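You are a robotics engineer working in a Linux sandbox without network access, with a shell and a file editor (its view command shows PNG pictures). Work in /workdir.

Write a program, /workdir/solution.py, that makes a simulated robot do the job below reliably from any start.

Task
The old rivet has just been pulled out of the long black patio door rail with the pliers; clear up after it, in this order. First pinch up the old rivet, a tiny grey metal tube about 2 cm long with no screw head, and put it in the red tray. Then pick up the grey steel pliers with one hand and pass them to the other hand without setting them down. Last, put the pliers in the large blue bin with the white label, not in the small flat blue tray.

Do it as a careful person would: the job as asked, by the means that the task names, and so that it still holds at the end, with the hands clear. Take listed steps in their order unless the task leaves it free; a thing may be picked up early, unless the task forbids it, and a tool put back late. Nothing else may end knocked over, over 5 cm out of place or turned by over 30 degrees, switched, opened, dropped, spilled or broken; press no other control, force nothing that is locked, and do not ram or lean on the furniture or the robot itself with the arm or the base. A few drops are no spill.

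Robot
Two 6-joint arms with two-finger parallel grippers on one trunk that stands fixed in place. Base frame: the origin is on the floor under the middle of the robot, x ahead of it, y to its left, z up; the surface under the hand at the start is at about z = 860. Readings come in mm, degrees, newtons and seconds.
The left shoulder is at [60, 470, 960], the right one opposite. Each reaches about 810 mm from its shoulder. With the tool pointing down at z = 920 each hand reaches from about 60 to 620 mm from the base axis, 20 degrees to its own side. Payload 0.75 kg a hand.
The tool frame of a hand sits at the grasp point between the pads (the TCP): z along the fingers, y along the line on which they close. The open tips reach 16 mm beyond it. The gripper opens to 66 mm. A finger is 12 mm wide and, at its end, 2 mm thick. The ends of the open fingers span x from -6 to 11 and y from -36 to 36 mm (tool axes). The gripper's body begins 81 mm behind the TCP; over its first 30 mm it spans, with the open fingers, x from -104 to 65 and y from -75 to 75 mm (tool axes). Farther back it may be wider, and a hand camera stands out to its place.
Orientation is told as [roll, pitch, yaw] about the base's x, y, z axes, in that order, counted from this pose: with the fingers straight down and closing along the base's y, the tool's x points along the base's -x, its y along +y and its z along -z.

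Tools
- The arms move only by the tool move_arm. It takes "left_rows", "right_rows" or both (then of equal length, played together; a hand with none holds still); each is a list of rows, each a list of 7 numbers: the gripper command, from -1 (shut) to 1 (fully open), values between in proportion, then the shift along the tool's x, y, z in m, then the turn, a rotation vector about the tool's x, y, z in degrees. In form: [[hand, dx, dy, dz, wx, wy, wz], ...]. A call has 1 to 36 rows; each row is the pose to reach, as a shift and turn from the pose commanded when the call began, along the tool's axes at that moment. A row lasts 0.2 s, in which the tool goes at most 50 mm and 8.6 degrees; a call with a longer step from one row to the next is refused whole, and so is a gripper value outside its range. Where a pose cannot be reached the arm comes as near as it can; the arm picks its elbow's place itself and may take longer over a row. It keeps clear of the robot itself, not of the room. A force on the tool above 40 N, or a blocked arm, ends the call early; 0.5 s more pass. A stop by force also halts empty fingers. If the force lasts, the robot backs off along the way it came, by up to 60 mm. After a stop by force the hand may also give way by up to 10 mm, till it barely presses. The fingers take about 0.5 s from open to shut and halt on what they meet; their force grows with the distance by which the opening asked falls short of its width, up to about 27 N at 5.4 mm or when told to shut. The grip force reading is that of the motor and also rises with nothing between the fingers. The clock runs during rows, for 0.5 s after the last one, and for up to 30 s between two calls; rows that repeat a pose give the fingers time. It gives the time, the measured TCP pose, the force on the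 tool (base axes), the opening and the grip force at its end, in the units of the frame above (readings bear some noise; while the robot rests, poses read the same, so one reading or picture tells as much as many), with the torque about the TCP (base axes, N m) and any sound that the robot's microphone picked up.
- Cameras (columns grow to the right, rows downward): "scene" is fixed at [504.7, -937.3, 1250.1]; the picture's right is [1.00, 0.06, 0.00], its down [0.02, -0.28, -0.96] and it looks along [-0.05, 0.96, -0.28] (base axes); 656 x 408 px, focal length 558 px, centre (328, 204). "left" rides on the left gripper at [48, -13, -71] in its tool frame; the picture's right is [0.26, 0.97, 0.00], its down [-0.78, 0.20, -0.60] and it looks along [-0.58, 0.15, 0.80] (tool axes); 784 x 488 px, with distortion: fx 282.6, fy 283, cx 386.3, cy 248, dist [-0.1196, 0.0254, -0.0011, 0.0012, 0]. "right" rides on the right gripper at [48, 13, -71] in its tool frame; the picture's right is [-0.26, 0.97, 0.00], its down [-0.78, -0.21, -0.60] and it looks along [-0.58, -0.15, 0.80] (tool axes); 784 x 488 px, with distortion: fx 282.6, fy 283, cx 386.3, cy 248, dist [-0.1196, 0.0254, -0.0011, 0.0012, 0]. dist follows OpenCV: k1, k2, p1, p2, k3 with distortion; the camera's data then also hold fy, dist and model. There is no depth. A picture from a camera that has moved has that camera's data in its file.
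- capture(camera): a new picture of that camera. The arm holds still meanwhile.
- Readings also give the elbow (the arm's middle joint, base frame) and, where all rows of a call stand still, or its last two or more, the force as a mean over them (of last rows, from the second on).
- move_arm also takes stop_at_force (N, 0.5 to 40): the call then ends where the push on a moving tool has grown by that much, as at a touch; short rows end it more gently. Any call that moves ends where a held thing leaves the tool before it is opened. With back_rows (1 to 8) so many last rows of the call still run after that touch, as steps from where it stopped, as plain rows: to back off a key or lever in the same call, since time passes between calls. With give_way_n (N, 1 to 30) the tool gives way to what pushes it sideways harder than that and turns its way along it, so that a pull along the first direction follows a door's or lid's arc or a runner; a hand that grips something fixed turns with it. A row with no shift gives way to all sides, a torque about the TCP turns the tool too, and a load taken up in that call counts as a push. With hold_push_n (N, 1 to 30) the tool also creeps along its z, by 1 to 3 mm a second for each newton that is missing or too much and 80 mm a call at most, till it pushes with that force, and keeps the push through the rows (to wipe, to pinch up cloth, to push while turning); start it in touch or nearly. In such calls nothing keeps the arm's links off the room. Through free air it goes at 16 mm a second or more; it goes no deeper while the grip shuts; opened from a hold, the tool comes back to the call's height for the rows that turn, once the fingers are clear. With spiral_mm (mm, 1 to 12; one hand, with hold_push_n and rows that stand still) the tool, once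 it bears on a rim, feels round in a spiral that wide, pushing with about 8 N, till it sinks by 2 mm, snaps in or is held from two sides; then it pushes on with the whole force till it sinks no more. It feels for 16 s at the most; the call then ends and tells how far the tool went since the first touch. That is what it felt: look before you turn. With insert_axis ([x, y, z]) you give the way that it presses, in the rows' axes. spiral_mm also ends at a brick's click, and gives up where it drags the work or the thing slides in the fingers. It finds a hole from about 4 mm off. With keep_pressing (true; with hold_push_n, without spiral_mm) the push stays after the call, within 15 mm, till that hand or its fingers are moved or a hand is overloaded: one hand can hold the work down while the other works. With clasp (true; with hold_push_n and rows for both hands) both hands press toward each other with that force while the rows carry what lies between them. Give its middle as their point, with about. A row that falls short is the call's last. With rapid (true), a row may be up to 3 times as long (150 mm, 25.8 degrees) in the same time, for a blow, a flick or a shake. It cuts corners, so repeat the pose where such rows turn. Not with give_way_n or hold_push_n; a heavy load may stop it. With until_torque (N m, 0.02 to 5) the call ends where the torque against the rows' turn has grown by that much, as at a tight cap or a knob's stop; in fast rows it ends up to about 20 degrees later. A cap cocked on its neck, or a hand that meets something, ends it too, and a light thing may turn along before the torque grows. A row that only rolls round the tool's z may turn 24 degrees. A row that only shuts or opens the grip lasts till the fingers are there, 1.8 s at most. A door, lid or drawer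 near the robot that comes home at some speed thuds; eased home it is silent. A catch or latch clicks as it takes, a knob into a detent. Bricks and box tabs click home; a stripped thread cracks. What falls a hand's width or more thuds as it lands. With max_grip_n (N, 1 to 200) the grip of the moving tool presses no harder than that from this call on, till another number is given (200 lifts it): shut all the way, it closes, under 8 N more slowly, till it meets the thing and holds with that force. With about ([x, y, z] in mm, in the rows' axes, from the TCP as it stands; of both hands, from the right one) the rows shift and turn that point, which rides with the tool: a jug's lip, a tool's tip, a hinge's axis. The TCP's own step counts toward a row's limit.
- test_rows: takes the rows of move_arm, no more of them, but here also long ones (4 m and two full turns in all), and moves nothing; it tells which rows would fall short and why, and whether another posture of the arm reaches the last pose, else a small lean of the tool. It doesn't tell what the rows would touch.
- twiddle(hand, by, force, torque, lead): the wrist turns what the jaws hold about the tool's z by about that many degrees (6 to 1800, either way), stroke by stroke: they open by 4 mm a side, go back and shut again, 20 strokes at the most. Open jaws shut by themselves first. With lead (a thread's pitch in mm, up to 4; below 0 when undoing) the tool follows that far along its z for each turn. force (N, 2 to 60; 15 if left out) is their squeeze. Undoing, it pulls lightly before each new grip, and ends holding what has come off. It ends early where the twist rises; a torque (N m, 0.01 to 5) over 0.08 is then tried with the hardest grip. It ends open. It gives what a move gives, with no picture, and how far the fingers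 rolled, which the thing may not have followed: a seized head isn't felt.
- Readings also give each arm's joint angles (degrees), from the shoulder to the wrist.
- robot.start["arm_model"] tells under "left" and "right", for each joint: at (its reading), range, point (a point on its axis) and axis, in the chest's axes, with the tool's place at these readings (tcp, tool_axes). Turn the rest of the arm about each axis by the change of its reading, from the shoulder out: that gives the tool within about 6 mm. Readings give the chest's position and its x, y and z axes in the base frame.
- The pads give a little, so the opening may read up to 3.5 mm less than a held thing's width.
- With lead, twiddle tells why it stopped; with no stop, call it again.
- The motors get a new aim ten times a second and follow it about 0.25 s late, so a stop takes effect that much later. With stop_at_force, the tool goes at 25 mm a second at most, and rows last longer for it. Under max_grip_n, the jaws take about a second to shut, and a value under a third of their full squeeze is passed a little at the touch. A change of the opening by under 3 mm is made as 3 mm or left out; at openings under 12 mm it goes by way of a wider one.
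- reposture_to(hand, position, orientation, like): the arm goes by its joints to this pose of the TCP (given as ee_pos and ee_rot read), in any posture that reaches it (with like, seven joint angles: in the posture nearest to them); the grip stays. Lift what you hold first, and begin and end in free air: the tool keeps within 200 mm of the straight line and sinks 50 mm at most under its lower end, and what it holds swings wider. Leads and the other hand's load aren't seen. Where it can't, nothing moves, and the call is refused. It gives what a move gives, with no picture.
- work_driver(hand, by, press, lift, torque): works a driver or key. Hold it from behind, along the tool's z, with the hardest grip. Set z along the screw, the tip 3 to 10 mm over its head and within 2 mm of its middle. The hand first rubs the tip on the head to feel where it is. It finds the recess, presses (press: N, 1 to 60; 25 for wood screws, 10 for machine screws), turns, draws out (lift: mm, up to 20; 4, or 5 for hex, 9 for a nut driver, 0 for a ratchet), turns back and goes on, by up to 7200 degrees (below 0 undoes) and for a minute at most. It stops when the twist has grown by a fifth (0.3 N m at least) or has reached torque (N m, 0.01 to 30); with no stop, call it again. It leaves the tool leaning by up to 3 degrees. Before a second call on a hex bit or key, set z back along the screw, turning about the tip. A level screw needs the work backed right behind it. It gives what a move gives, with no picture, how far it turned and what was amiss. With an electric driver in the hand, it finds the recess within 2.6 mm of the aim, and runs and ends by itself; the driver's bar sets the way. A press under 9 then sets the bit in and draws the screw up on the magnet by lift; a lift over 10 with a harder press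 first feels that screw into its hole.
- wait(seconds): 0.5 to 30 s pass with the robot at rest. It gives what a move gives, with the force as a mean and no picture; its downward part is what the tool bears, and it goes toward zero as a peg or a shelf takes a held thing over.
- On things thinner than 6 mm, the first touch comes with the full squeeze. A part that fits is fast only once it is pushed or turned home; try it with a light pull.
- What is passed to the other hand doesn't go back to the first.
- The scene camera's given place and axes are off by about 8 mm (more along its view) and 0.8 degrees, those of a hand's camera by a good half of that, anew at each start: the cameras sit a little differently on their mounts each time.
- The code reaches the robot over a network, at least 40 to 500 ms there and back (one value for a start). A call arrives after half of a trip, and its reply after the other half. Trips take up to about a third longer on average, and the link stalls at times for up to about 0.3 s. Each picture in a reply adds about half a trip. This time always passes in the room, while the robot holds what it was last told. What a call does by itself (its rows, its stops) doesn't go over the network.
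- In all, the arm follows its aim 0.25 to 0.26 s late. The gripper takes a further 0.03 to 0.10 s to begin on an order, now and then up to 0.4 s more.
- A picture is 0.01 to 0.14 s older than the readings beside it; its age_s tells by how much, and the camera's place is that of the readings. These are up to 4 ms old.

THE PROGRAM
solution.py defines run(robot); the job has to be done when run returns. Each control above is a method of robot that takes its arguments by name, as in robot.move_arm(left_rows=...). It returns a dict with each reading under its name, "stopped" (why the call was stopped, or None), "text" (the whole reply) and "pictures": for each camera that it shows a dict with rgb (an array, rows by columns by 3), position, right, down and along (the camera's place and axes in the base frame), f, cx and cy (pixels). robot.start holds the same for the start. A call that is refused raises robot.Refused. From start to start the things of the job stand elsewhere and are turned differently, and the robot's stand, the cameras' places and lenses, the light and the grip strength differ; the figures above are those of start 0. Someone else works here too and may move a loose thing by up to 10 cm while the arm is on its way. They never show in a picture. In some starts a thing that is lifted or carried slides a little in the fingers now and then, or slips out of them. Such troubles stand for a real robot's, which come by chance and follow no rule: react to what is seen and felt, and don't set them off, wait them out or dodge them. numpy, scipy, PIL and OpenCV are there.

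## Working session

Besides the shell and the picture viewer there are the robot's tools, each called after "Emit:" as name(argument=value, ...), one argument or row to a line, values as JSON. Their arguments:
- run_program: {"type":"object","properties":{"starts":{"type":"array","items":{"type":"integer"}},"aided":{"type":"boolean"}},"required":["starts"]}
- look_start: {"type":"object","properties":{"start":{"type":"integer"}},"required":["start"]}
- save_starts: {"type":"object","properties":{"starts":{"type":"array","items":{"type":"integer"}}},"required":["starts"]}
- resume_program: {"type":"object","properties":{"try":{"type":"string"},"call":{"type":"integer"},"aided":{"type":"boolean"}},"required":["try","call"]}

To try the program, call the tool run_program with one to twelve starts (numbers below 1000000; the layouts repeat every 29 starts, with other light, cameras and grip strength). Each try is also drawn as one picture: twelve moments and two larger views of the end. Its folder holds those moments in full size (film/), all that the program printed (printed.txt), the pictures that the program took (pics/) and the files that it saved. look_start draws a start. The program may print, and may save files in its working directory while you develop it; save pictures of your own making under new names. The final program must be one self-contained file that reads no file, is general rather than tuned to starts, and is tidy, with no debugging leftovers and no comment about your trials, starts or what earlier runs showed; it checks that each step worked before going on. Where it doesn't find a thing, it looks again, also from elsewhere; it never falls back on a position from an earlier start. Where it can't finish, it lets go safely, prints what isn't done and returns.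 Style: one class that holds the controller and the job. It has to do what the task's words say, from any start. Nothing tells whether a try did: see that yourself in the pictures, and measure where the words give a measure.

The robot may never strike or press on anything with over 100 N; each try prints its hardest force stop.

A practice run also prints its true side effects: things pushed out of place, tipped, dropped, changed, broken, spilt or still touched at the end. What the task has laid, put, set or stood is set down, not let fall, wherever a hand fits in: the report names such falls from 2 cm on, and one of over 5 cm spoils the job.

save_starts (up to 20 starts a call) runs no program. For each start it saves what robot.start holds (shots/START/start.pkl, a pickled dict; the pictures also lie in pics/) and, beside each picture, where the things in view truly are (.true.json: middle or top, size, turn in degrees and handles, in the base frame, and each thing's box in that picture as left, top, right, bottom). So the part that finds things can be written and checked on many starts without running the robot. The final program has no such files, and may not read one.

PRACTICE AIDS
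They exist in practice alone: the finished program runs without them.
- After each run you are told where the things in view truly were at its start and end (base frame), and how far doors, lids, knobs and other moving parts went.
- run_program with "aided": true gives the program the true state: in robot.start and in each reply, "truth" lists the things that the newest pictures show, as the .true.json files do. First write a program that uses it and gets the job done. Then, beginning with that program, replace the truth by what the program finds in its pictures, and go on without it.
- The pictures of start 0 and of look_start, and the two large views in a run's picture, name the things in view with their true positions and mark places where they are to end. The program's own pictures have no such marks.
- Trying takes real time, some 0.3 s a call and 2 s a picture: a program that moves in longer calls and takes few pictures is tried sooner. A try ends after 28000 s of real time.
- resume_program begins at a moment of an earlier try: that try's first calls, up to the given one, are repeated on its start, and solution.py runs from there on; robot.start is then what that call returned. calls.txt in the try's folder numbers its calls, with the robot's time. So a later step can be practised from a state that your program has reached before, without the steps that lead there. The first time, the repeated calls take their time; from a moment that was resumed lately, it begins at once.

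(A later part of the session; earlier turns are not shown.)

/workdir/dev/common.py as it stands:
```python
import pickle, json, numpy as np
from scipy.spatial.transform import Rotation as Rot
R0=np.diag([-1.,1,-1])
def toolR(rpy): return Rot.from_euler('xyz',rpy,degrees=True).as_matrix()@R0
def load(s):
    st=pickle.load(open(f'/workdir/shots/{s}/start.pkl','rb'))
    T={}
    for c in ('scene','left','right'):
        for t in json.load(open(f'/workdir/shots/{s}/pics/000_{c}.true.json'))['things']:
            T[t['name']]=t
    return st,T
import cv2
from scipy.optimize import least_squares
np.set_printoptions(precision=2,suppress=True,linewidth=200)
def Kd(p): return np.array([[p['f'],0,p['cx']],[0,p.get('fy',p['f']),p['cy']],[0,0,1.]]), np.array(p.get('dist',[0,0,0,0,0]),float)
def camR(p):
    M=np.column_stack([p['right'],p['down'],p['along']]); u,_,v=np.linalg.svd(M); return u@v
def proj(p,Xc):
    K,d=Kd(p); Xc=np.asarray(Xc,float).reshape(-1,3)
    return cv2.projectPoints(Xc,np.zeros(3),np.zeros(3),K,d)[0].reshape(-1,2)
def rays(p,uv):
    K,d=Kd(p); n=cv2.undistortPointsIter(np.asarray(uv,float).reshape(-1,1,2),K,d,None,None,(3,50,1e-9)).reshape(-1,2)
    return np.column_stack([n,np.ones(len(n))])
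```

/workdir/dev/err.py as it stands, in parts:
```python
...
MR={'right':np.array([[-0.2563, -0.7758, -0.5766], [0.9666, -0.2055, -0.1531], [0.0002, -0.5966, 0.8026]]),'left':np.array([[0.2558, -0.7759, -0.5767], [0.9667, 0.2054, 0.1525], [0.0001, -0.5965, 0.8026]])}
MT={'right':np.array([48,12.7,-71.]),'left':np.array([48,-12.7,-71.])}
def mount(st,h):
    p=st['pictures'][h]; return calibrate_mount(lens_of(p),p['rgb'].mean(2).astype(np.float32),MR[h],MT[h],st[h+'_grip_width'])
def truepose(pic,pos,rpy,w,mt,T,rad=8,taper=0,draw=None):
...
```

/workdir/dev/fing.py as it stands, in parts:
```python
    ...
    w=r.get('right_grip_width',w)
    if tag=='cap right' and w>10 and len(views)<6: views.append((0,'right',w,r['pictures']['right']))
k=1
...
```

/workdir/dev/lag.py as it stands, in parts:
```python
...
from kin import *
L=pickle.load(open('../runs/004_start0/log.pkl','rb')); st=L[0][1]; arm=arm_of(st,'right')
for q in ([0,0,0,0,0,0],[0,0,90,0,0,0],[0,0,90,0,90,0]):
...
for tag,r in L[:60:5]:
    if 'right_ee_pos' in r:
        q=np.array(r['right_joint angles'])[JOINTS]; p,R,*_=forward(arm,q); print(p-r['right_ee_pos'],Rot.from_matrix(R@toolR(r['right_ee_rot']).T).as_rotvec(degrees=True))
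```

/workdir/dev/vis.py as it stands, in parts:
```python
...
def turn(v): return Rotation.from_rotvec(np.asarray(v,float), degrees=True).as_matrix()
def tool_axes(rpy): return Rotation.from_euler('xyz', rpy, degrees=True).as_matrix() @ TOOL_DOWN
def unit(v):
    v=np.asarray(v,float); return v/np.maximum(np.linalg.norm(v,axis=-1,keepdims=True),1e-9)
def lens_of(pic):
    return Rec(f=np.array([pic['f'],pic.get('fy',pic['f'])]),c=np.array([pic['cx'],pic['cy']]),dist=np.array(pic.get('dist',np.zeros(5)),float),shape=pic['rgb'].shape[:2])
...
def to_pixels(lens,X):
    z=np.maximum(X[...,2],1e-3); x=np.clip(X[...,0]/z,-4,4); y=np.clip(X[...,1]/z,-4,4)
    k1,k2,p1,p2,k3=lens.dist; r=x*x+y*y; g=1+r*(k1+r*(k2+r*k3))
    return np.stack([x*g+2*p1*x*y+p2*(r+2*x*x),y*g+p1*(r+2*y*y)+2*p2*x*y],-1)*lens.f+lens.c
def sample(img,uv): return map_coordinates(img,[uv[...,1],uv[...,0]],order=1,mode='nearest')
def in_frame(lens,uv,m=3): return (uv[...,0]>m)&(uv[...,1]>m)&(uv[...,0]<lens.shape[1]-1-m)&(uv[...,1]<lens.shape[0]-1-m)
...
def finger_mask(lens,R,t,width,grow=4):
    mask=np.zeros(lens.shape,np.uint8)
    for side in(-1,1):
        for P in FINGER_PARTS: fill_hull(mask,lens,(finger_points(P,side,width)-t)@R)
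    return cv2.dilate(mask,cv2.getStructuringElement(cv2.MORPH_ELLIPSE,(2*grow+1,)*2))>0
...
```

```bash
cd /workdir/dev; cat > kin.py <<'E'
import numpy as np
from scipy.spatial.transform import Rotation
from types import SimpleNamespace as Rec
from vis import turn,unit,tool_axes
JOINTS=[0,1,3,4,5,6]
def arm_of(start,hand):
    m=start['arm_model'][hand]; C=np.array(start['chest axes'],float).T; o=np.array(start['chest position'],float)
    P=np.array(m['point'])[JOINTS]@C.T+o; at=np.array(m['at'])[JOINTS]; tcp=C@m['tcp']+o
    upper,fore=P[2]-P[1],P[4]-P[2]
    crook=at[2]-np.degrees(np.arccos(unit(upper)@unit(fore)))
    s=np.sign(m['axis'][0][2])
    return Rec(shoulder=P[1],upper=np.linalg.norm(upper),fore=np.linalg.norm(fore),hand=np.linalg.norm(tcp-P[4]),crook=crook,sign=np.array([s,1,1,s,1,s]),range=np.array(m['range'],float)[JOINTS])
def forward(arm,q):
    q=np.asarray(q,float)*arm.sign
    e=lambda seq,*a:Rotation.from_euler(seq,np.stack(a,-1),degrees=True).as_matrix()
    up=e('ZY',q[...,0],q[...,1]+arm.crook); fo=e('ZY',q[...,0],q[...,1]+q[...,2]); R=fo@e('ZYZ',q[...,3],q[...,4],q[...,5])
    return arm.shoulder+arm.upper*up[...,2]+arm.fore*fo[...,2]+arm.hand*R[...,2],R
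def inverse(arm,p,R):
    w=p-arm.hand*R[...,2]-arm.shoulder; d=np.linalg.norm(w,axis=-1); a,b=arm.upper,arm.fore
    bend=np.arccos(np.clip((d*d-a*a-b*b)/(2*a*b),-1,1))
    lean=np.arctan2(np.hypot(w[...,0],w[...,1]),w[...,2])-np.arctan2(b*np.sin(bend),a+b*np.cos(bend))
    yaw=np.arctan2(w[...,1],w[...,0])
    M=np.swapaxes(Rotation.from_euler('ZY',np.stack([yaw,lean+bend],-1)).as_matrix(),-1,-2)@R
    q=np.degrees(np.stack([yaw,lean,bend,np.arctan2(M[...,1,2],M[...,0,2]),np.arccos(np.clip(M[...,2,2],-1,1)),np.arctan2(M[...,2,1],-M[...,2,0])],-1))
    return (q+[0,-arm.crook,arm.crook,0,0,0])*arm.sign,d
E
cat > build.py <<'E'
import sys,re
out=[]
for f in sys.argv[1:]:
    out+= [l for l in open('/workdir/dev/'+f) if not re.match(r'from (vis|kin|ctl|plm) import',l)]
open('/workdir/solution.py','w').writelines(out)
E
cat > e3.py <<'E'
import pickle
def run(robot):
    st=robot.start; rng=np.random.default_rng(1); log=[]
    for h,sg in(('right',-1),('left',1)):
        arm=arm_of(st,h); p=np.array(st[h+'_ee_pos']); R=tool_axes(st[h+'_ee_rot']); q=np.array(st[h+'_joint angles'])[JOINTS]
        print(h,inverse(arm,p,R)[0]-q,forward(arm,q)[0]-p,arm)
        rep=robot.move_arm(**{h+'_rows':[[1,0,0,0,0,0,0]]}); log.append((h,q,np.array(rep[h+'_joint angles'])[JOINTS],'init'))
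        p=np.array([330,sg*250,1100.]); R=tool_axes([0,0,0])
        rep=robot.reposture_to(hand=h,position=p.tolist(),orientation=[0,0,0]); print(rep['time_s'],rep[h+'_ee_pos'],rep[h+'_ee_rot'])
        qc=inverse(arm,p,R)[0]; log.append((h,qc,np.array(rep[h+'_joint angles'])[JOINTS],'rep'))
        for k in range(32):
            if k%4==0:
                while 1:
                    P=np.array([rng.uniform(350,680),sg*rng.uniform(120,400),rng.uniform(1020,1080)]); Rn=turn([rng.uniform(-25,25),rng.uniform(-35,10),0])@tool_axes([0,0,rng.uniform(-60,60)])
                    qn,d=inverse(arm,P,Rn)
                    if d<595 and qn[4]<120: break
            else:
                qn=qc+rng.normal(0,1,6)*[1,1.5,1.5,1.5,1.5,1.5]
            n=int(np.ceil(np.abs(qn-qc).max()/4)); P,Rs=forward(arm,np.linspace(qc,qn,n+1)[1:])
            rows=[[1,*(R.T@(a-p)/1000),*Rotation.from_matrix(R.T@b).as_rotvec(degrees=True)] for a,b in zip(P,Rs)]
            if k%2: rows+=[rows[-1]]*2
            rep=robot.move_arm(**{h+'_rows':np.array(rows).tolist()}); p,R,qc=P[-1],Rs[-1],qn
            qm=np.array(rep[h+'_joint angles'])[JOINTS]
            log.append((h,qc,qm,k,rep[h+'_contact_force'],rep['stopped']))
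            if k%8<2:
                rep=robot.wait(seconds=1.); log.append((h,qc,np.array(rep[h+'_joint angles'])[JOINTS],'wait'))
        robot.reposture_to(hand=h,position=[330,sg*300,1100.],orientation=[0,0,0])
    pickle.dump(log,open('log.pkl','wb'))
E
python3 build.py vis.py kin.py e3.py
```

```text
(no output)
```

Emit:
run_program(
  starts=[1,2,3],
  aided=true,
)

```text
start 1: the program ran to its end; ended at 140 s after 86 calls; force stops 0; side effects: none; picture: runs/005_start1/film.png
truly, at the start (base frame, mm): old hollow rivet middle [370.0, -80.0, 862.0], turned -90.0 degrees; red scrap tray middle [512.0, -291.0, 875.0], turned -138.0 degrees; slip-joint pliers middle [656.0, -268.0, 866.0], turned -88.0 degrees; blue roller bin middle [546.0, 18.0, 890.0], turned 0.0 degrees; old slotted screw middle [379.0, 104.0, 898.0], turned 0.0 degrees; worn door roller middle [369.0, 142.0, 896.0], turned -91.0 degrees; worn wheel at the rail's vice end middle [359.0, 163.0, 897.0], turned to 0.0 degrees (shut 0.0, open 360.0); driver chuck middle [353.0, -378.0, 885.0], turned to -0.0 degrees (shut 0.0, open 360.0); torque collar middle [352.0, -406.0, 885.0], turned to 80.0 degrees (shut 0.0, open 240.0); driver trigger middle [389.0, -444.0, 885.0], slid to -0.0 (shut 0.0, open 8.0); direction switch middle [319.0, -456.0, 885.0], slid to 14.0 (shut 0.0, open 14.0); cordless driver middle [399.0, -470.0, 885.0], turned 86.0 degrees; orange front battery latch middle [493.0, -448.0, 885.0], turned to -0.0 degrees (shut 0.0, open 7.0); deck board offcut middle [388.0, 284.0, 872.0], turned -90.0 degrees; orange-latched battery middle [483.0, -476.0, 885.0], turned 86.0 degrees; pliers handle middle [680.0, -279.0, 864.0], turned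 to 11.0 degrees (shut 0.0, open 26.0)
truly, at the end (base frame, mm): old hollow rivet middle [370.0, -80.0, 862.0], turned -90.0 degrees; red scrap tray middle [512.0, -291.0, 875.0], turned -138.0 degrees; slip-joint pliers middle [656.0, -268.0, 866.0], turned -88.0 degrees; blue roller bin middle [546.0, 18.0, 890.0], turned 0.0 degrees; deck board offcut middle [388.0, 284.0, 872.0], turned -90.0 degrees; driver chuck middle [353.0, -378.0, 885.0], turned to -0.0 degrees (shut 0.0, open 360.0); worn wheel at the rail's vice end middle [359.0, 163.0, 897.0], turned to 0.0 degrees (shut 0.0, open 360.0); torque collar middle [352.0, -406.0, 885.0], turned to 80.0 degrees (shut 0.0, open 240.0); worn door roller middle [369.0, 142.0, 896.0], turned -91.0 degrees; driver trigger middle [389.0, -444.0, 885.0], slid to -0.0 (shut 0.0, open 8.0); direction switch middle [319.0, -456.0, 885.0], slid to 14.0 (shut 0.0, open 14.0); cordless driver middle [399.0, -470.0, 885.0], turned 86.0 degrees; old slotted screw middle [379.0, 104.0, 898.0], turned 0.0 degrees; patio door rail middle [379.0, 520.0, 898.0], turned -90.0 degrees; orange front battery latch middle [493.0, -448.0, 885.0], turned to -0.0 degrees (shut 0.0, open 7.0); orange-latched battery middle [483.0, -476.0, 885.0], turned 86.0 degrees
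truly, parts that move: worn wheel at the rail's vice end turns from 0 (shut) to 360 (open) degrees: 0 at the start, 0 to 0 on the way, 0 at the end; driver chuck turns from 0 (shut) to 360 (open) degrees: -0 at the start, -0 to -0 on the way, -0 at the end; torque collar turns from 0 (shut) to 240 (open) degrees: 80 at the start, 80 to 80 on the way, 80 at the end; driver trigger slides from 0 (shut) to 8 (open) mm: -0 at the start, -0 to -0 on the way, -0 at the end; direction switch slides from 0 (shut) to 14 (open) mm: 14 at the start, 14 to 14 on the way, 14 at the end; orange front battery latch turns from 0 (shut) to 7 (open) degrees: -0 at the start, -0 to -0 on the way, -0 at the end; pliers handle turns from 0 (shut) to 26 (open) degrees: 11 at the start, 11 to 11 on the way, 11 at the end; nylon roller wheel turns from 0 (shut) to 360 (open) degrees: -0 at the start, -0 to -0 on the way, -0 at the end
right [ 0.07983226 -0.04289364 -0.00913973 -0.07000728  0.01346849  0.06780695] [ 0.24771368 -0.10215534 -0.30248545] namespace(shoulder=array([  60. , -470.1,  959.9]), upper=np.float64(305.8381925136231), fore=np.float64(299.9396272585535), hand=np.float64(199.7091384989681), crook=np.float64(11.224833655857068), sign=array([1., 1., 1., 1., 1., 1.]), range=array([[-175.,  175.],
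       [-104.,   70.],
       [   2.,  178.],
       [-175.,  175.],
       [-105.,  126.],
       [-175.,  175.]]))
1.8 [329.9, -250.8, 1100.1] [-0.1, 0.1, 0.2]
left [ 0.01462916  0.04462148 -0.11923503 -0.03402746  0.06847461  0.09935319] [-0.02276005  0.06255222 -0.21391698] namespace(shoulder=array([ 60. , 469.9, 959.9]), upper=np.float64(305.80766831457976), fore=np.float64(300.00094999849574), hand=np.float64(199.82254627543904), crook=np.float64(11.243854523442572), sign=array([-1.,  1.,  1., -1.,  1., -1.]), range=array([[-175.,  175.],
       [-104.,   70.],
       [   2.,  178.],
       [-175.,  175.],
       [-105.,  126.],
       [-175.,  175.]]))
70.1 [332.2, 246.2, 1089.1] [1.0, 1.4, 0.0]

start 2: the program ran to its end; ended at 145 s after 86 calls; force stops 0; side effects: none; picture: runs/005_start2/film.png
truly, at the start (base frame, mm): old hollow rivet middle [370.0, -30.0, 862.0], turned -90.0 degrees; red scrap tray middle [399.0, -164.0, 875.0], turned 132.0 degrees; slip-joint pliers middle [605.0, -193.0, 866.0], turned 68.0 degrees; blue roller bin middle [543.0, 74.0, 890.0], turned -9.0 degrees; old slotted screw middle [379.0, 154.0, 898.0], turned 0.0 degrees; worn door roller middle [369.0, 192.0, 896.0], turned -91.0 degrees; worn wheel at the rail's vice end middle [359.0, 213.0, 897.0], turned to 0.0 degrees (shut 0.0, open 360.0); driver chuck middle [353.0, -329.0, 885.0], turned to -0.0 degrees (shut 0.0, open 360.0); torque collar middle [351.0, -356.0, 885.0], turned to 80.0 degrees (shut 0.0, open 240.0); direction switch middle [319.0, -406.0, 885.0], slid to 14.0 (shut 0.0, open 14.0); deck board offcut middle [388.0, 334.0, 872.0], turned -90.0 degrees; driver trigger middle [389.0, -394.0, 885.0], slid to -0.0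 (shut 0.0, open 8.0); cordless driver middle [399.0, -420.0, 885.0], turned 86.0 degrees; pliers handle middle [587.0, -173.0, 864.0], turned to 11.0 degrees (shut 0.0, open 26.0); orange front battery latch middle [493.0, -398.0, 885.0], turned to -0.0 degrees (shut 0.0, open 7.0); orange-latched battery middle [483.0, -426.0, 885.0], turned 86.0 degrees
truly, at the end (base frame, mm): old hollow rivet middle [370.0, -30.0, 862.0], turned -90.0 degrees; red scrap tray middle [399.0, -164.0, 875.0], turned 132.0 degrees; slip-joint pliers middle [605.0, -193.0, 866.0], turned 68.0 degrees; blue roller bin middle [543.0, 74.0, 890.0], turned -9.0 degrees; worn wheel at the rail's vice end middle [359.0, 213.0, 897.0], turned to 0.0 degrees (shut 0.0, open 360.0); driver chuck middle [353.0, -329.0, 885.0], turned to -0.0 degrees (shut 0.0, open 360.0); torque collar middle [351.0, -356.0, 885.0], turned to 80.0 degrees (shut 0.0, open 240.0); worn door roller middle [369.0, 192.0, 896.0], turned -91.0 degrees; deck board offcut middle [388.0, 334.0, 872.0], turned -90.0 degrees; direction switch middle [319.0, -406.0, 885.0], slid to 14.0 (shut 0.0, open 14.0); driver trigger middle [389.0, -394.0, 885.0], slid to -0.0 (shut 0.0, open 8.0); old slotted screw middle [379.0, 154.0, 898.0], turned 0.0 degrees; cordless driver middle [399.0, -420.0, 885.0], turned 86.0 degrees; orange front battery latch middle [493.0, -398.0, 885.0], turned to -0.0 degrees (shut 0.0, open 7.0); orange-latched battery middle [483.0, -426.0, 885.0], turned 86.0 degrees; patio door rail middle [379.0, 570.0, 898.0], turned -90.0 degrees
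truly, parts that move: worn wheel at the rail's vice end turns from 0 (shut) to 360 (open) degrees: 0 at the start, 0 to 0 on the way, 0 at the end; driver chuck turns from 0 (shut) to 360 (open) degrees: -0 at the start, -0 to -0 on the way, -0 at the end; torque collar turns from 0 (shut) to 240 (open) degrees: 80 at the start, 80 to 80 on the way, 80 at the end; direction switch slides from 0 (shut) to 14 (open) mm: 14 at the start, 14 to 14 on the way, 14 at the end; driver trigger slides from 0 (shut) to 8 (open) mm: -0 at the start, -0 to -0 on the way, -0 at the end; pliers handle turns from 0 (shut) to 26 (open) degrees: 11 at the start, 11 to 11 on the way, 11 at the end; orange front battery latch turns from 0 (shut) to 7 (open) degrees: -0 at the start, -0 to -0 on the way, -0 at the end; vice jaw slides from 0 (shut) to 80 (open) mm: -0 at the start, -0 to -0 on the way, -0 at the end
right [ 0.00858325 -0.11000147  0.08218255 -0.03125011 -0.12601972  0.101788  ] [-0.01784089  0.06420649 -0.33087728] namespace(shoulder=array([  60.006, -469.912,  960.   ]), upper=np.float64(305.8936259622094), fore=np.float64(299.9044405564159), hand=np.float64(199.7072357229843), crook=np.float64(11.221499668548617), sign=array([1., 1., 1., 1., 1., 1.]), range=array([[-175.,  175.],
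       [-104.,   70.],
       [   2.,  178.],
       [-175.,  175.],
       [-105.,  126.],
       [-175.,  175.]]))
2.2 [332.6, -246.4, 1089.0] [-1.3, 1.4, 0.0]
left [ 0.01282591  0.00609    -0.06260858  0.01280205 -0.03735106  0.11462634] [ 0.00251541  0.29566936 -0.25599904] namespace(shoulder=array([ 60.194, 470.088, 960.   ]), upper=np.float64(305.86368089051047), fore=np.float64(300.02193789964093), hand=np.float64(199.819318386158), crook=np.float64(11.233843324786157), sign=array([-1.,  1.,  1., -1.,  1., -1.]), range=array([[-175.,  175.],
       [-104.,   70.],
       [   2.,  178.],
       [-175.,  175.],
       [-105.,  126.],
       [-175.,  175.]]))
73.1 [332.7, 246.1, 1088.7] [1.3, 1.5, -0.2]

start 3: the program ran to its end; ended at 134 s after 86 calls; force stops 0; side effects: none; picture: runs/005_start3/film.png
truly, at the start (base frame, mm): old hollow rivet middle [370.0, -80.0, 862.0], turned -90.0 degrees; red scrap tray middle [396.0, -200.0, 875.0], turned 26.0 degrees; slip-joint pliers middle [704.0, -307.0, 866.0], turned 114.0 degrees; blue roller bin middle [548.0, 13.0, 890.0], turned -1.0 degrees; old slotted screw middle [379.0, 104.0, 898.0], turned 0.0 degrees; worn door roller middle [369.0, 142.0, 896.0], turned -91.0 degrees; worn wheel at the rail's vice end middle [359.0, 163.0, 897.0], turned to 0.0 degrees (shut 0.0, open 360.0); driver chuck middle [353.0, -378.0, 885.0], turned to -0.0 degrees (shut 0.0, open 360.0); torque collar middle [352.0, -406.0, 885.0], turned to 80.0 degrees (shut 0.0, open 240.0); deck board offcut middle [388.0, 284.0, 872.0], turned -90.0 degrees; direction switch middle [319.0, -456.0, 885.0], slid to 14.0 (shut 0.0, open 14.0); driver trigger middle [389.0, -444.0, 885.0], slid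 to -0.0 (shut 0.0, open 8.0); cordless driver middle [399.0, -470.0, 885.0], turned 86.0 degrees; orange front battery latch middle [493.0, -448.0, 885.0], turned to -0.0 degrees (shut 0.0, open 7.0); orange-latched battery middle [483.0, -476.0, 885.0], turned 86.0 degrees
truly, at the end (base frame, mm): old hollow rivet middle [370.0, -80.0, 862.0], turned -90.0 degrees; red scrap tray middle [396.0, -200.0, 875.0], turned 26.0 degrees; slip-joint pliers middle [704.0, -307.0, 866.0], turned 114.0 degrees; blue roller bin middle [548.0, 13.0, 890.0], turned -1.0 degrees; driver chuck middle [353.0, -378.0, 885.0], turned to -0.0 degrees (shut 0.0, open 360.0); deck board offcut middle [388.0, 284.0, 872.0], turned -90.0 degrees; torque collar middle [352.0, -406.0, 885.0], turned to 80.0 degrees (shut 0.0, open 240.0); worn wheel at the rail's vice end middle [359.0, 163.0, 897.0], turned to 0.0 degrees (shut 0.0, open 360.0); driver trigger middle [389.0, -444.0, 885.0], slid to -0.0 (shut 0.0, open 8.0); direction switch middle [319.0, -456.0, 885.0], slid to 14.0 (shut 0.0, open 14.0); cordless driver middle [399.0, -470.0, 885.0], turned 86.0 degrees; old slotted screw middle [379.0, 104.0, 898.0], turned 0.0 degrees; patio door rail middle [379.0, 520.0, 898.0], turned -90.0 degrees; orange front battery latch middle [493.0, -448.0, 885.0], turned to -0.0 degrees (shut 0.0, open 7.0); orange-latched battery middle [483.0, -476.0, 885.0], turned 86.0 degrees; pliers handle middle [677.0, -306.0, 864.0], turned to 11.0 degrees (shut 0.0, open 26.0)
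truly, parts that move: worn wheel at the rail's vice end turns from 0 (shut) to 360 (open) degrees: 0 at the start, 0 to 0 on the way, 0 at the end; driver chuck turns from 0 (shut) to 360 (open) degrees: -0 at the start, -0 to -0 on the way, -0 at the end; torque collar turns from 0 (shut) to 240 (open) degrees: 80 at the start, 80 to 80 on the way, 80 at the end; direction switch slides from 0 (shut) to 14 (open) mm: 14 at the start, 14 to 14 on the way, 14 at the end; driver trigger slides from 0 (shut) to 8 (open) mm: -0 at the start, -0 to -0 on the way, -0 at the end; orange front battery latch turns from 0 (shut) to 7 (open) degrees: -0 at the start, -0 to -0 on the way, -0 at the end; pliers handle turns from 0 (shut) to 26 (open) degrees: 11 at the start, 11 to 11 on the way, 11 at the end; nylon roller wheel turns from 0 (shut) to 360 (open) degrees: -0 at the start, -0 to -0 on the way, -0 at the end
right [ 0.0242341  -0.00172953 -0.01995221 -0.09116504  0.01080795  0.05621554] [-0.11764631  0.10938894 -0.10876562] namespace(shoulder=array([  60.1, -470.2,  960.1]), upper=np.float64(305.8857302980968), fore=np.float64(300.0071499147979), hand=np.float64(199.80765751091718), crook=np.float64(11.229511727788498), sign=array([1., 1., 1., 1., 1., 1.]), range=array([[-175.,  175.],
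       [-104.,   70.],
       [   2.,  178.],
       [-175.,  175.],
       [-105.,  126.],
       [-175.,  175.]]))
1.8 [328.6, -248.7, 1100.4] [0.1, 0.2, 0.2]
left [-0.00990971 -0.20855099  0.43583401 -0.12294168 -0.28015893  0.03565561] [-0.36311003 -0.31814229  0.30308831] namespace(shoulder=array([ 60.1, 469.8, 960.1]), upper=np.float64(305.84195264874955), fore=np.float64(300.01846609833876), hand=np.float64(199.72185659060958), crook=np.float64(11.209323773589364), sign=array([-1.,  1.,  1., -1.,  1., -1.]), range=array([[-175.,  175.],
       [-104.,   70.],
       [   2.,  178.],
       [-175.,  175.],
       [-105.,  126.],
       [-175.,  175.]]))
67.6 [332.8, 246.2, 1089.4] [1.3, 1.6, -0.1]
```

```bash
cd /workdir/dev; python3 -c "
from common import *
for s in (1,2,3):
    L=pickle.load(open(f'../runs/005_start{s}/log.pkl','rb'))
    for h in ('right','left'):
        l=[x for x in L if x[0]==h]
        rows=[];prev=None;W=[]
        for x in l:
            if x[3]=='wait': W.append(np.abs(x[2]-prev).max())
            elif prev is not None and x[3]!='rep': rows.append((x[1]-x[2],x[2]-prev,x[3]))
            prev=x[2]
        lag=np.array([r[0] for r in rows]); mv=np.array([r[1] for r in rows]); big=np.array([r[2]%4==0 for r in rows])
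        f=lambda m,fn:np.array([fn(lag[m[:,j],j]) for j in range(6)])
        print(s,h,'init',l[0][1]-l[0][2],'wait',np.round(W,1))
        print('   +',f(mv>.25,np.mean),f(mv>.25,np.std),' -',f(mv<-.25,np.mean),f(mv<-.25,np.std))
        if s==1 and h=='right':
            for r in rows[:14]: print('     ',r[2],r[0],r[1])
"
```

```text
1 right init [0. 0. 0. 0. 0. 0.] wait [0.2 0.1 0.1 0.1 0.3 0.1 0.3 0.1]
   + [ 0.22 -0.4  -0.13  0.31  0.1   0.29] [0.09 0.71 0.3  0.17 0.29 0.19]  - [-0.13 -2.04 -0.37 -0.17 -0.31 -0.17] [0.15 0.25 0.55 0.21 0.24 0.14]
      0 [-0.51 -0.17  0.1   0.55 -0.55 -0.47] [-37.2   8.5   8.6  24.3 -36.7 -36.5]
      1 [-0.34 -0.1  -0.16  0.29 -0.01  0.15] [-0.6  0.7  0.7  0.5 -0.4  0.3]
      2 [-0.28 -0.35 -0.88  0.29 -0.05 -0.29] [-0.8  0.   0.   0.8  0.1  0. ]
      3 [-0.26 -0.73 -0.67  0.27  0.19 -0.18] [-0.8  0.  -0.2 -0.4  1.7  1.4]
      4 [ 0.14 -0.86  0.34 -0.03 -0.48 -0.35] [ 32.1  28.8 -55.  -17.7  30.3 -20.7]
      5 [ 0.31 -1.93 -0.23  0.02 -0.51  0.01] [ 0.5  0.3 -1.9  0.2  0.2 -2.2]
      6 [ 0.02 -2.24 -0.25 -0.13 -0.57  0.06] [-0.4  0.2 -1.4  0.   0.2  0. ]
      7 [ 0.02 -1.15  0.08 -0.05 -0.4   0.36] [-0.5 -0.2  1.   0.4 -1.4  0.8]
      8 [ 0.17 -2.25 -0.31  0.31  0.09  0.26] [  4.3 -14.9  27.2   8.5  -1.3  58.1]
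      9 [-0.04 -2.07 -0.3   0.04 -0.08  0.36] [-0.1  0.   0.3 -1.3 -1.5  0.2]
      10 [-0.01 -1.62 -0.66 -0.24  0.41  0.59] [-0.5  0.   1.5 -2.2 -0.1  1.6]
      11 [-0.11 -1.93 -0.63  0.34  0.45 -0.02] [-0.2 -0.9  1.1 -0.2  1.3  0.1]
      12 [-0.05 -1.97  0.35 -0.09 -0.61 -0.21] [-11.1 -23.4  32.8  -4.9 -13.6 -11.2]
      13 [ 0.11 -1.46 -0.05  0.24  0.06 -0.12] [ 0.7 -0.7  1.4  1.5 -0.1 -1.4]
1 left init [ 0.  -0.1  0.2 -0.1  0.  -0.1] wait [0.2 0.1 0.2 0.1 0.1 0.1 0.2 0.1]
   + [ 0.24 -0.24  0.13  0.07  0.13  0.29] [0.11 0.25 0.41 0.17 0.32 0.23]  - [-0.15 -2.1  -0.87 -0.38 -0.19 -0.14] [0.12 0.34 0.43 0.22 0.34 0.19]
2 right init [0. 0. 0. 0. 0. 0.] wait [0.3 0.1 0.2 0.1 0.2 0.  0.2 0.1]
   + [ 0.13 -0.35  0.05  0.37  0.12  0.24] [0.15 0.48 0.19 0.15 0.31 0.21]  - [-0.13 -2.16 -0.49 -0.14 -0.47 -0.17] [0.13 0.18 0.51 0.22 0.34 0.21]
2 left init [ 0.   0.1 -0.2  0.1  0.2  0. ] wait [0.3 0.1 0.2 0.1 0.1 0.1 0.3 0.1]
   + [ 0.18 -0.44  0.04  0.2   0.15  0.2 ] [0.11 0.24 0.27 0.17 0.35 0.17]  - [-0.16 -2.2  -0.5  -0.27 -0.38 -0.17] [0.1  0.19 0.34 0.18 0.29 0.21]
3 right init [0. 0. 0. 0. 0. 0.] wait [0.2 0.1 0.2 0.  0.2 0.1 0.1 0.3]
   + [ 0.24 -0.27  0.07  0.28  0.04  0.2 ] [0.1  0.28 0.54 0.15 0.26 0.24]  - [-0.24 -2.22 -0.5  -0.17 -0.34 -0.12] [0.21 0.32 0.4  0.17 0.36 0.23]
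3 left init [ 0.   0.3 -0.7  0.   0.6  0. ] wait [0.3 0.1 0.3 0.1 0.2 0.1 0.4 0. ]
   + [ 0.09 -0.42  0.22  0.23  0.17  0.1 ] [0.15 0.17 0.19 0.19 0.2  0.16]  - [-0.27 -2.05 -0.63 -0.21 -0.33 -0.18] [0.1  0.37 0.33 0.23 0.28 0.16]
```

```bash
cd /workdir/dev; cat > ortho.py <<'E'
from err import *
L=pickle.load(open('../runs/004_start0/log.pkl','rb')); st,T=load(0); mt=mount(st,'right')
out=[];cams=[]
for tag,r in L:
    if 'right_ee_pos' in r: last=r
    if tag=='cap right' and len(out)<3:
        p=r['pictures']['right']; Rt=toolR(last['right_ee_rot']); print(Rt.T@(p['position']-last['right_ee_pos']))
        Rt=camR(p)@MR['right'].T; pos=p['position']-Rt@MT['right']
        R=Rt@mt[0]; t=pos+Rt@mt[1]
        a=np.radians(-165+0); ex=np.array([np.cos(a),np.sin(a),0]); ey=np.array([-np.sin(a),np.cos(a),0])
        u,v=np.meshgrid(np.arange(-125,115,1/6),np.arange(-30,65,1/6))
        X=np.array([610,-294,868.])+u[...,None]*ex+v[...,None]*ey
        uv=to_pixels(lens_of(p),(X-t)@R).astype(np.float32)
        im=cv2.remap(p['rgb'][...,::-1],uv[...,0],uv[...,1],cv2.INTER_CUBIC)
        print(t,(t-[610,-294,868])@ex,(t-[610,-294,868])@ey)
        for x in range(-120,115,20): cv2.line(im,((x+125)*6,0),((x+125)*6,570),(0,200,200),1); cv2.putText(im,str(x),((x+125)*6+2,12),0,.4,(0,0,255))
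        for y in range(-20,65,20): cv2.line(im,(0,(y+30)*6),(1440,(y+30)*6),(0,200,200),1); cv2.putText(im,str(y),(2,(y+30)*6-2),0,.4,(0,0,255))
        out.append(im)
cv2.imwrite('m.png',np.vstack(out[:2]))
E
python3 ortho.py
```

```text
[ 46.13  12.21 -69.57]
[ 506.81 -300.12 1096.72] 101.25848100613933 -20.79861846731479
[ 48.12  12.02 -70.58]
[ 524.48 -298.58 1017.92] 83.78887721019906 -17.70902925502565
[ 48.53  11.6  -70.32]
[ 535.35 -299.39  990.66] 73.50000698741633 -14.113010954906473
```

View /workdir/dev/m.png

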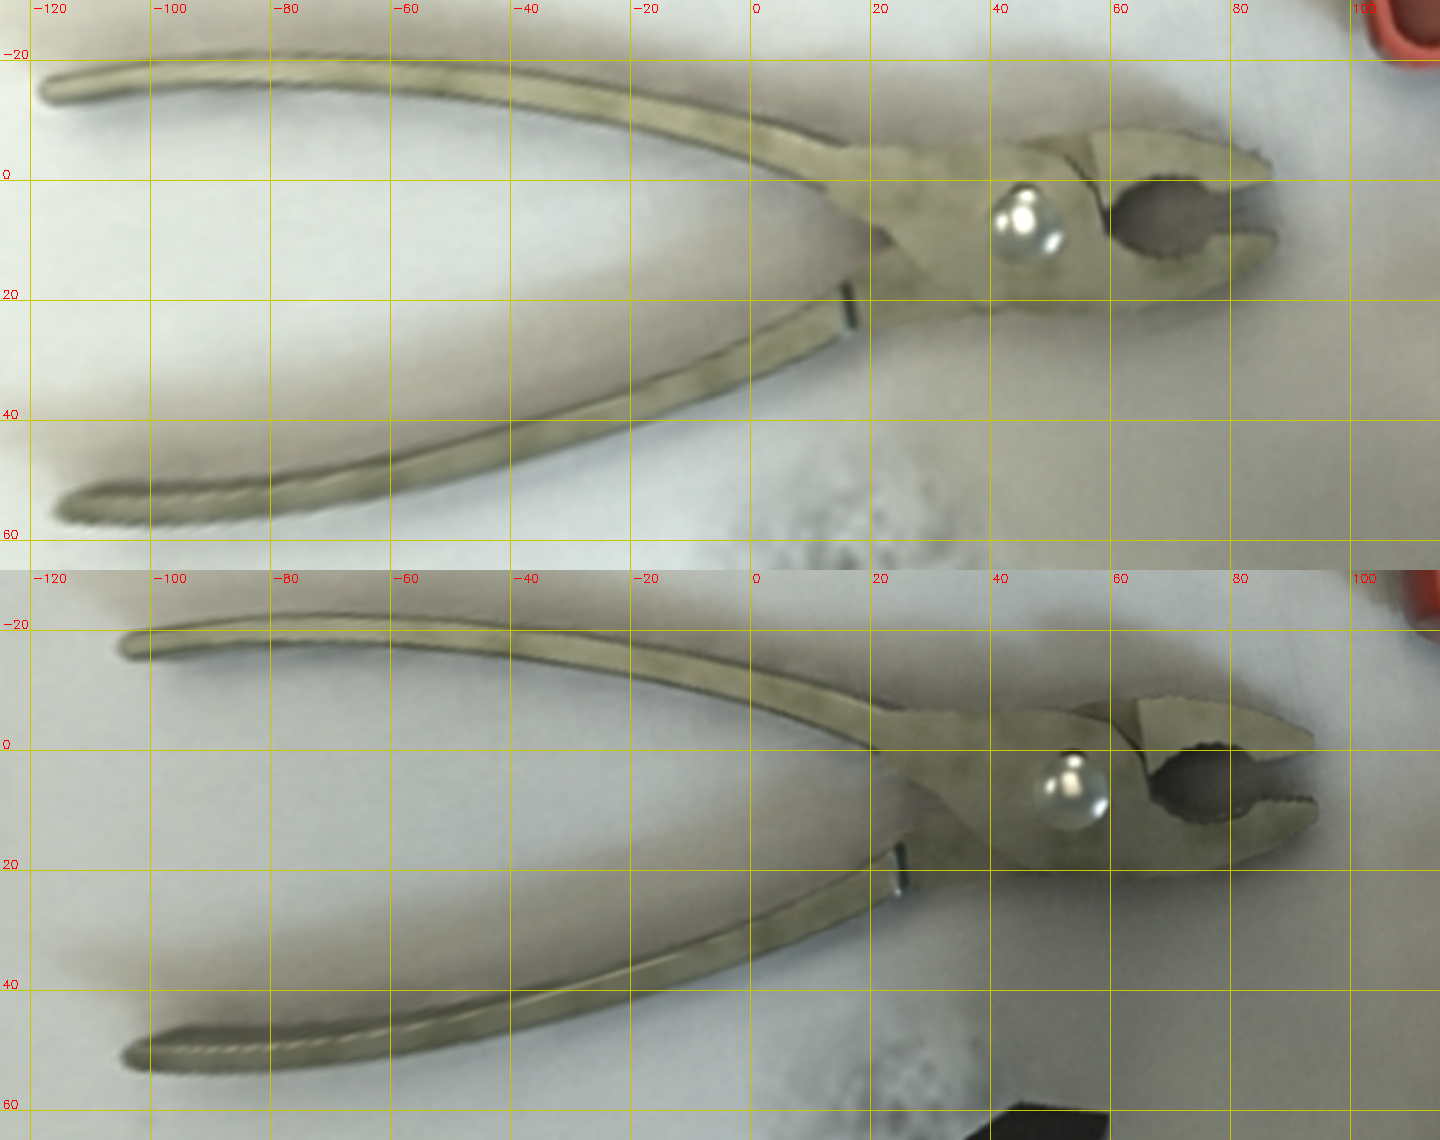

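```bash
cd /workdir/dev; cat > plfit.py <<'E'
from err import *
from scipy.sparse import lil_matrix
# half A: chains of (x,y); outward normal is to the right of the direction of travel
CH=[np.array([(-5,13.3),(13,14),(20,13.5),(26.3,12.2),(33,9.6),(39.6,6.3)])[::-1],
    np.array([(39.8,6.),(40.5,1.3)])[::-1],
    np.array([(39.6,1.3),(30.5,1)])[::-1],
    np.array([(27,4),(22,5.2),(16.3,3.8)])[::-1],
    np.array([(-8,-13.5),(-20,-13.4),(-31.7,-13.8),(-53.7,-20.8),(-73.7,-25.3),(-93.7,-28.2),(-113.7,-29.5),(-133.7,-29.3),(-156,-27)])[::-1],
    np.array([(-157.5,-26.8),(-157.5,-22.2)])[::-1],
    np.array([(-156,-22),(-133.7,-24.7),(-113.7,-24.7),(-93.7,-23),(-73.7,-19.8),(-53.7,-14.3),(-32.4,-7)])[::-1]]
ZS=[(-4,4),(-4,4),(-4,4),(-4,4),(-4,4),(-4,4),(-4,4)]
def normals(c):
    d=unit(np.gradient(c,axis=0)); return np.column_stack([d[:,1],-d[:,0]])
cnt=[[max(1,int(np.linalg.norm(b-a)/2.5)) for a,b in zip(c,c[1:])] for c in CH]
def model(off,hinge,th):
    P=[];D=[];Z=[];k=0
    for c,n in zip(CH,cnt):
        c=c+normals(c)*off[k:k+len(c),None]; k+=len(c)
        for a,b,m in zip(c,c[1:],n):
            p=a+(np.arange(m)[:,None]+.5)/m*(b-a); P+=list(p); D+=[unit(b-a)]*m; Z+=[(0 if -31<x<11 else -th,th) for x,y in p]
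    P,D,Z=np.array(P),np.array(D),np.array(Z); T=turn([0,0,hinge/2])[:2,:2]; P=P@T.T;D=D@T.T
    N=np.column_stack([D[:,1],-D[:,0]])
    return np.vstack([P,P*[1,-1]]),np.vstack([N,N*[1,-1]]),np.vstack([Z,-Z[:,::-1]])
def sil(lens,M,R,t):
    P,N,Z=M; c=-t@R; facing=((c[:2]-P)*N).sum(1)>0
    z=np.where(facing==(c[2]>0),Z[:,0],Z[:,1]); X=np.column_stack([P,z]); Tg=np.column_stack([-N[:,1],N[:,0],0*z]); O=np.column_stack([N,0*z])
    uv=to_pixels(lens,X@R.T+t); d=unit(to_pixels(lens,(X+.1*Tg)@R.T+t)-uv); n=np.column_stack([d[:,1],-d[:,0]])
    return uv,n*np.sign(((to_pixels(lens,(X+.1*O)@R.T+t)-uv)*n).sum(1))[:,None]
st,T=load(0); mt=mount(st,'right'); V=[]
for run,which in(('004',(0,1,2)),('003',(0,1,2))):
    k=0
    for tag,r in pickle.load(open(f'../runs/{run}_start0/log.pkl','rb')):
        if tag=='cap right':
            if k in which:
                p=r['pictures']['right']; Rt=camR(p)@MR['right'].T; pos=p['position']-Rt@MT['right']; R=Rt@mt[0]; t=pos+Rt@mt[1]
                Ro=turn([0,0,-165-5.5]); to=np.array([610,-294,864])+turn([0,0,-165])@[58,6.5,0]
                V.append([p,R.T@Ro,R.T@(to-t),finger_mask(lens_of(p),mt[0],mt[1],66).astype(np.float32),np.log(cv2.GaussianBlur(p['rgb'][...,2].astype(np.float32),(0,0),.7)+10)])
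            k+=1
no=sum(map(len,CH)); off=np.zeros(no); th=4; M=model(off,11,th)
print(M[1][[0,20,40,-30]])
def pose(v,x): return v[1]@turn(x[3:]),v[2]+v[1]@x[:3]
X=np.zeros((len(V),6))
for i,v in enumerate(V):
    best=-1
    for dx in range(-24,25,2):
        for dy in range(-16,17,2):
            for a in (-4,-2,0,2,4):
                uv,n=sil(lens_of(v[0]),M,*pose(v,np.array([dx,dy,0,0,0,a]))); sc=np.clip(sample(v[4],uv+2.5*n)-sample(v[4],uv-2.5*n),-.2,.4).sum()
                if sc>best: best=sc; X[i]=dx,dy,0,0,0,a
for it,reach in enumerate((8,6,4,3,2,2,1.5)):
    O=[]
    for v,x in zip(V,X):
        uv,n=sil(lens_of(v[0]),model(off,11,th),*pose(v,x)); s=np.arange(-reach,reach+.01,.125); q=uv[:,None]+s[:,None]*n[:,None]; im=np.exp(v[4])
        g=sample(im,q+.7*n[:,None])-sample(im,q-.7*n[:,None]); j=g.argmax(1); q=q[np.arange(len(j)),j]
        O.append((q,(g.max(1)>6)&(j>0)&(j<len(s)-1)&in_frame(lens_of(v[0]),q)&(sample(v[3],q)<.1)))
    def res(y):
        M=model(y[:no],11,4+y[no]); r=[]
        for v,x,(q,ok) in zip(V,y[no+1:].reshape(-1,6),O):
            uv,n=sil(lens_of(v[0]),M,*pose(v,x)); r+=[((q-uv)*n).sum(1)*ok/(reach/4),x/[15,15,4,3,3,4]]
        return np.r_[np.concatenate(r),y[:no]/(1.5 if it>1 else .01),y[no]/(.3 if it>3 else .001),(y[6:8].mean()+y[22:24].mean()+.3)/.05]
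    f=least_squares(res,np.r_[off,th-4,X.ravel()],loss='cauchy',max_nfev=15); off=f.x[:no]; th=4+f.x[no]; X=f.x[no+1:].reshape(-1,6); print(reach,np.median(np.abs(f.fun[f.fun!=0]))*reach/4,th,[int(o[1].sum()) for o in O])
print(X); k=0
for c in CH: print(np.round(c+normals(c)*off[k:k+len(c),None],1).tolist()); k+=len(c)
ims=[]
for v,x,(q,ok) in list(zip(V,X,O))[1::2]:
    uv,n=sil(lens_of(v[0]),model(off,11,th),*pose(v,x)); im=cv2.resize(v[0]['rgb'][...,::-1],None,fx=2,fy=2,interpolation=cv2.INTER_CUBIC)
    for u,o in zip(uv,ok): cv2.circle(im,tuple(np.round(u*2+.5).astype(int)),1,(0,255,0) if o else(0,0,255),-1)
    ims.append(im[:750,540:960])
cv2.imwrite('m.png',np.hstack(ims))
E
time python3 plfit.py
```

```text
[[ 0.36  0.93]
 [ 0.33 -0.94]
 [ 0.16 -0.99]
 [-0.25 -0.97]]
8 0.7030504901171557 4.000004994715408 [240, 191, 191, 241, 214, 193]
6 0.4127775873385236 4.00000689787522 [234, 203, 194, 232, 211, 186]
4 0.2528621182027416 3.999988891334316 [219, 200, 188, 230, 204, 179]
3 0.2065201864306191 3.999976199643036 [231, 209, 195, 240, 215, 208]
2 0.18029408181376128 2.5971695882232275 [228, 212, 200, 235, 216, 208]
2 0.1626284624677672 2.622343131740462 [227, 209, 197, 236, 214, 207]
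1.5 0.16473852910981568 2.400156544792819 [224, 207, 198, 235, 212, 204]
[[-13.63   0.32  -4.89  -2.89   2.11   1.29]
 [ -7.03   2.1  -12.37   2.26   3.06   2.45]
 [ -5.81   3.61 -10.07   3.29   3.21   3.16]
 [-11.11   4.68  -5.26  -3.18   0.91   1.59]
 [ -7.8    4.26 -11.2    0.21   2.83   2.34]
 [ -6.59   3.33 -10.82   2.05   3.18   2.91]]
[[38.6, 4.2], [34.3, 12.6], [25.5, 9.4], [20.0, 13.6], [13.0, 15.8], [-5.1, 15.3]]
[[40.9, 1.4], [40.2, 6.1]]
[[30.5, 0.6], [39.6, 0.5]]
[[16.4, 3.6], [22.0, 5.0], [27.2, 4.7]]
[[-155.7, -24.5], [-133.6, -27.1], [-113.8, -27.2], [-93.9, -25.9], [-74.1, -23.3], [-54.0, -19.6], [-31.7, -14.0], [-20.0, -14.0], [-8.0, -14.5]]
[[-156.2, -22.2], [-157.4, -26.8]]
[[-33.3, -4.4], [-54.4, -12.1], [-74.5, -16.3], [-94.2, -19.1], [-113.9, -20.5], [-133.4, -20.6], [-155.5, -18.2]]
real	0m14.246s
user	0m22.815s
sys	0m0.144s
```

View /workdir/dev/m.png

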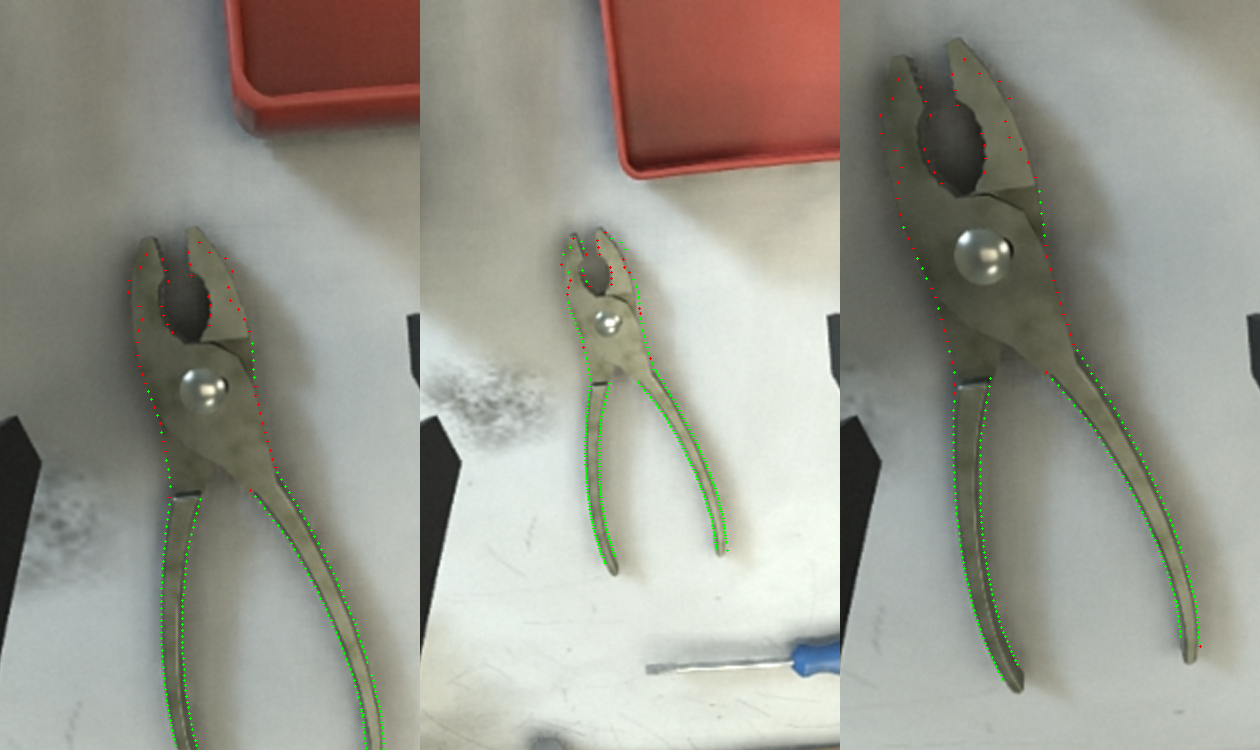

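```bash
cd /workdir/dev; cat > chroma.py <<'E'
from err import *
ims=[]
def tile(rgb,u,v,r):
    c=cv2.copyMakeBorder(rgb,200,200,200,200,cv2.BORDER_REPLICATE)[v-r+200:v+r+200,u-r+200:u+r+200]
    f=cv2.GaussianBlur(c.astype(np.float32),(0,0),.8)+4; L=np.log(f); L-=np.median(L.reshape(-1,3),0)
    a=L[...,1]-L[...,2]; b=L[...,1]-.35*L[...,0]-.65*L[...,2]
    g=lambda x:cv2.cvtColor(np.clip(x*600+80,0,255).astype(np.uint8),cv2.COLOR_GRAY2BGR)
    return np.vstack([cv2.resize(x,(190,190),interpolation=cv2.INTER_CUBIC) for x in(c[...,::-1],g(b))])
ims.append(tile(cv2.imread('../runs/003_start0/pics/007_right.png')[...,::-1],370,170,170))
for s in (1,2,4,5,9,10,11,13,14,16,17,22,24,25,27):
    st,T=load(s); p=st['pictures']['right']; u=to_pixels(lens_of(p),(np.array(T['slip-joint pliers']['centre'])-p['position'])@camR(p)).astype(int)
    ims.append(tile(p['rgb'],*u,70))
cv2.imwrite('m.png',np.vstack([np.hstack(ims[:8]),np.hstack(ims[8:])]))
E
python3 chroma.py
```

```text
(no output)
```

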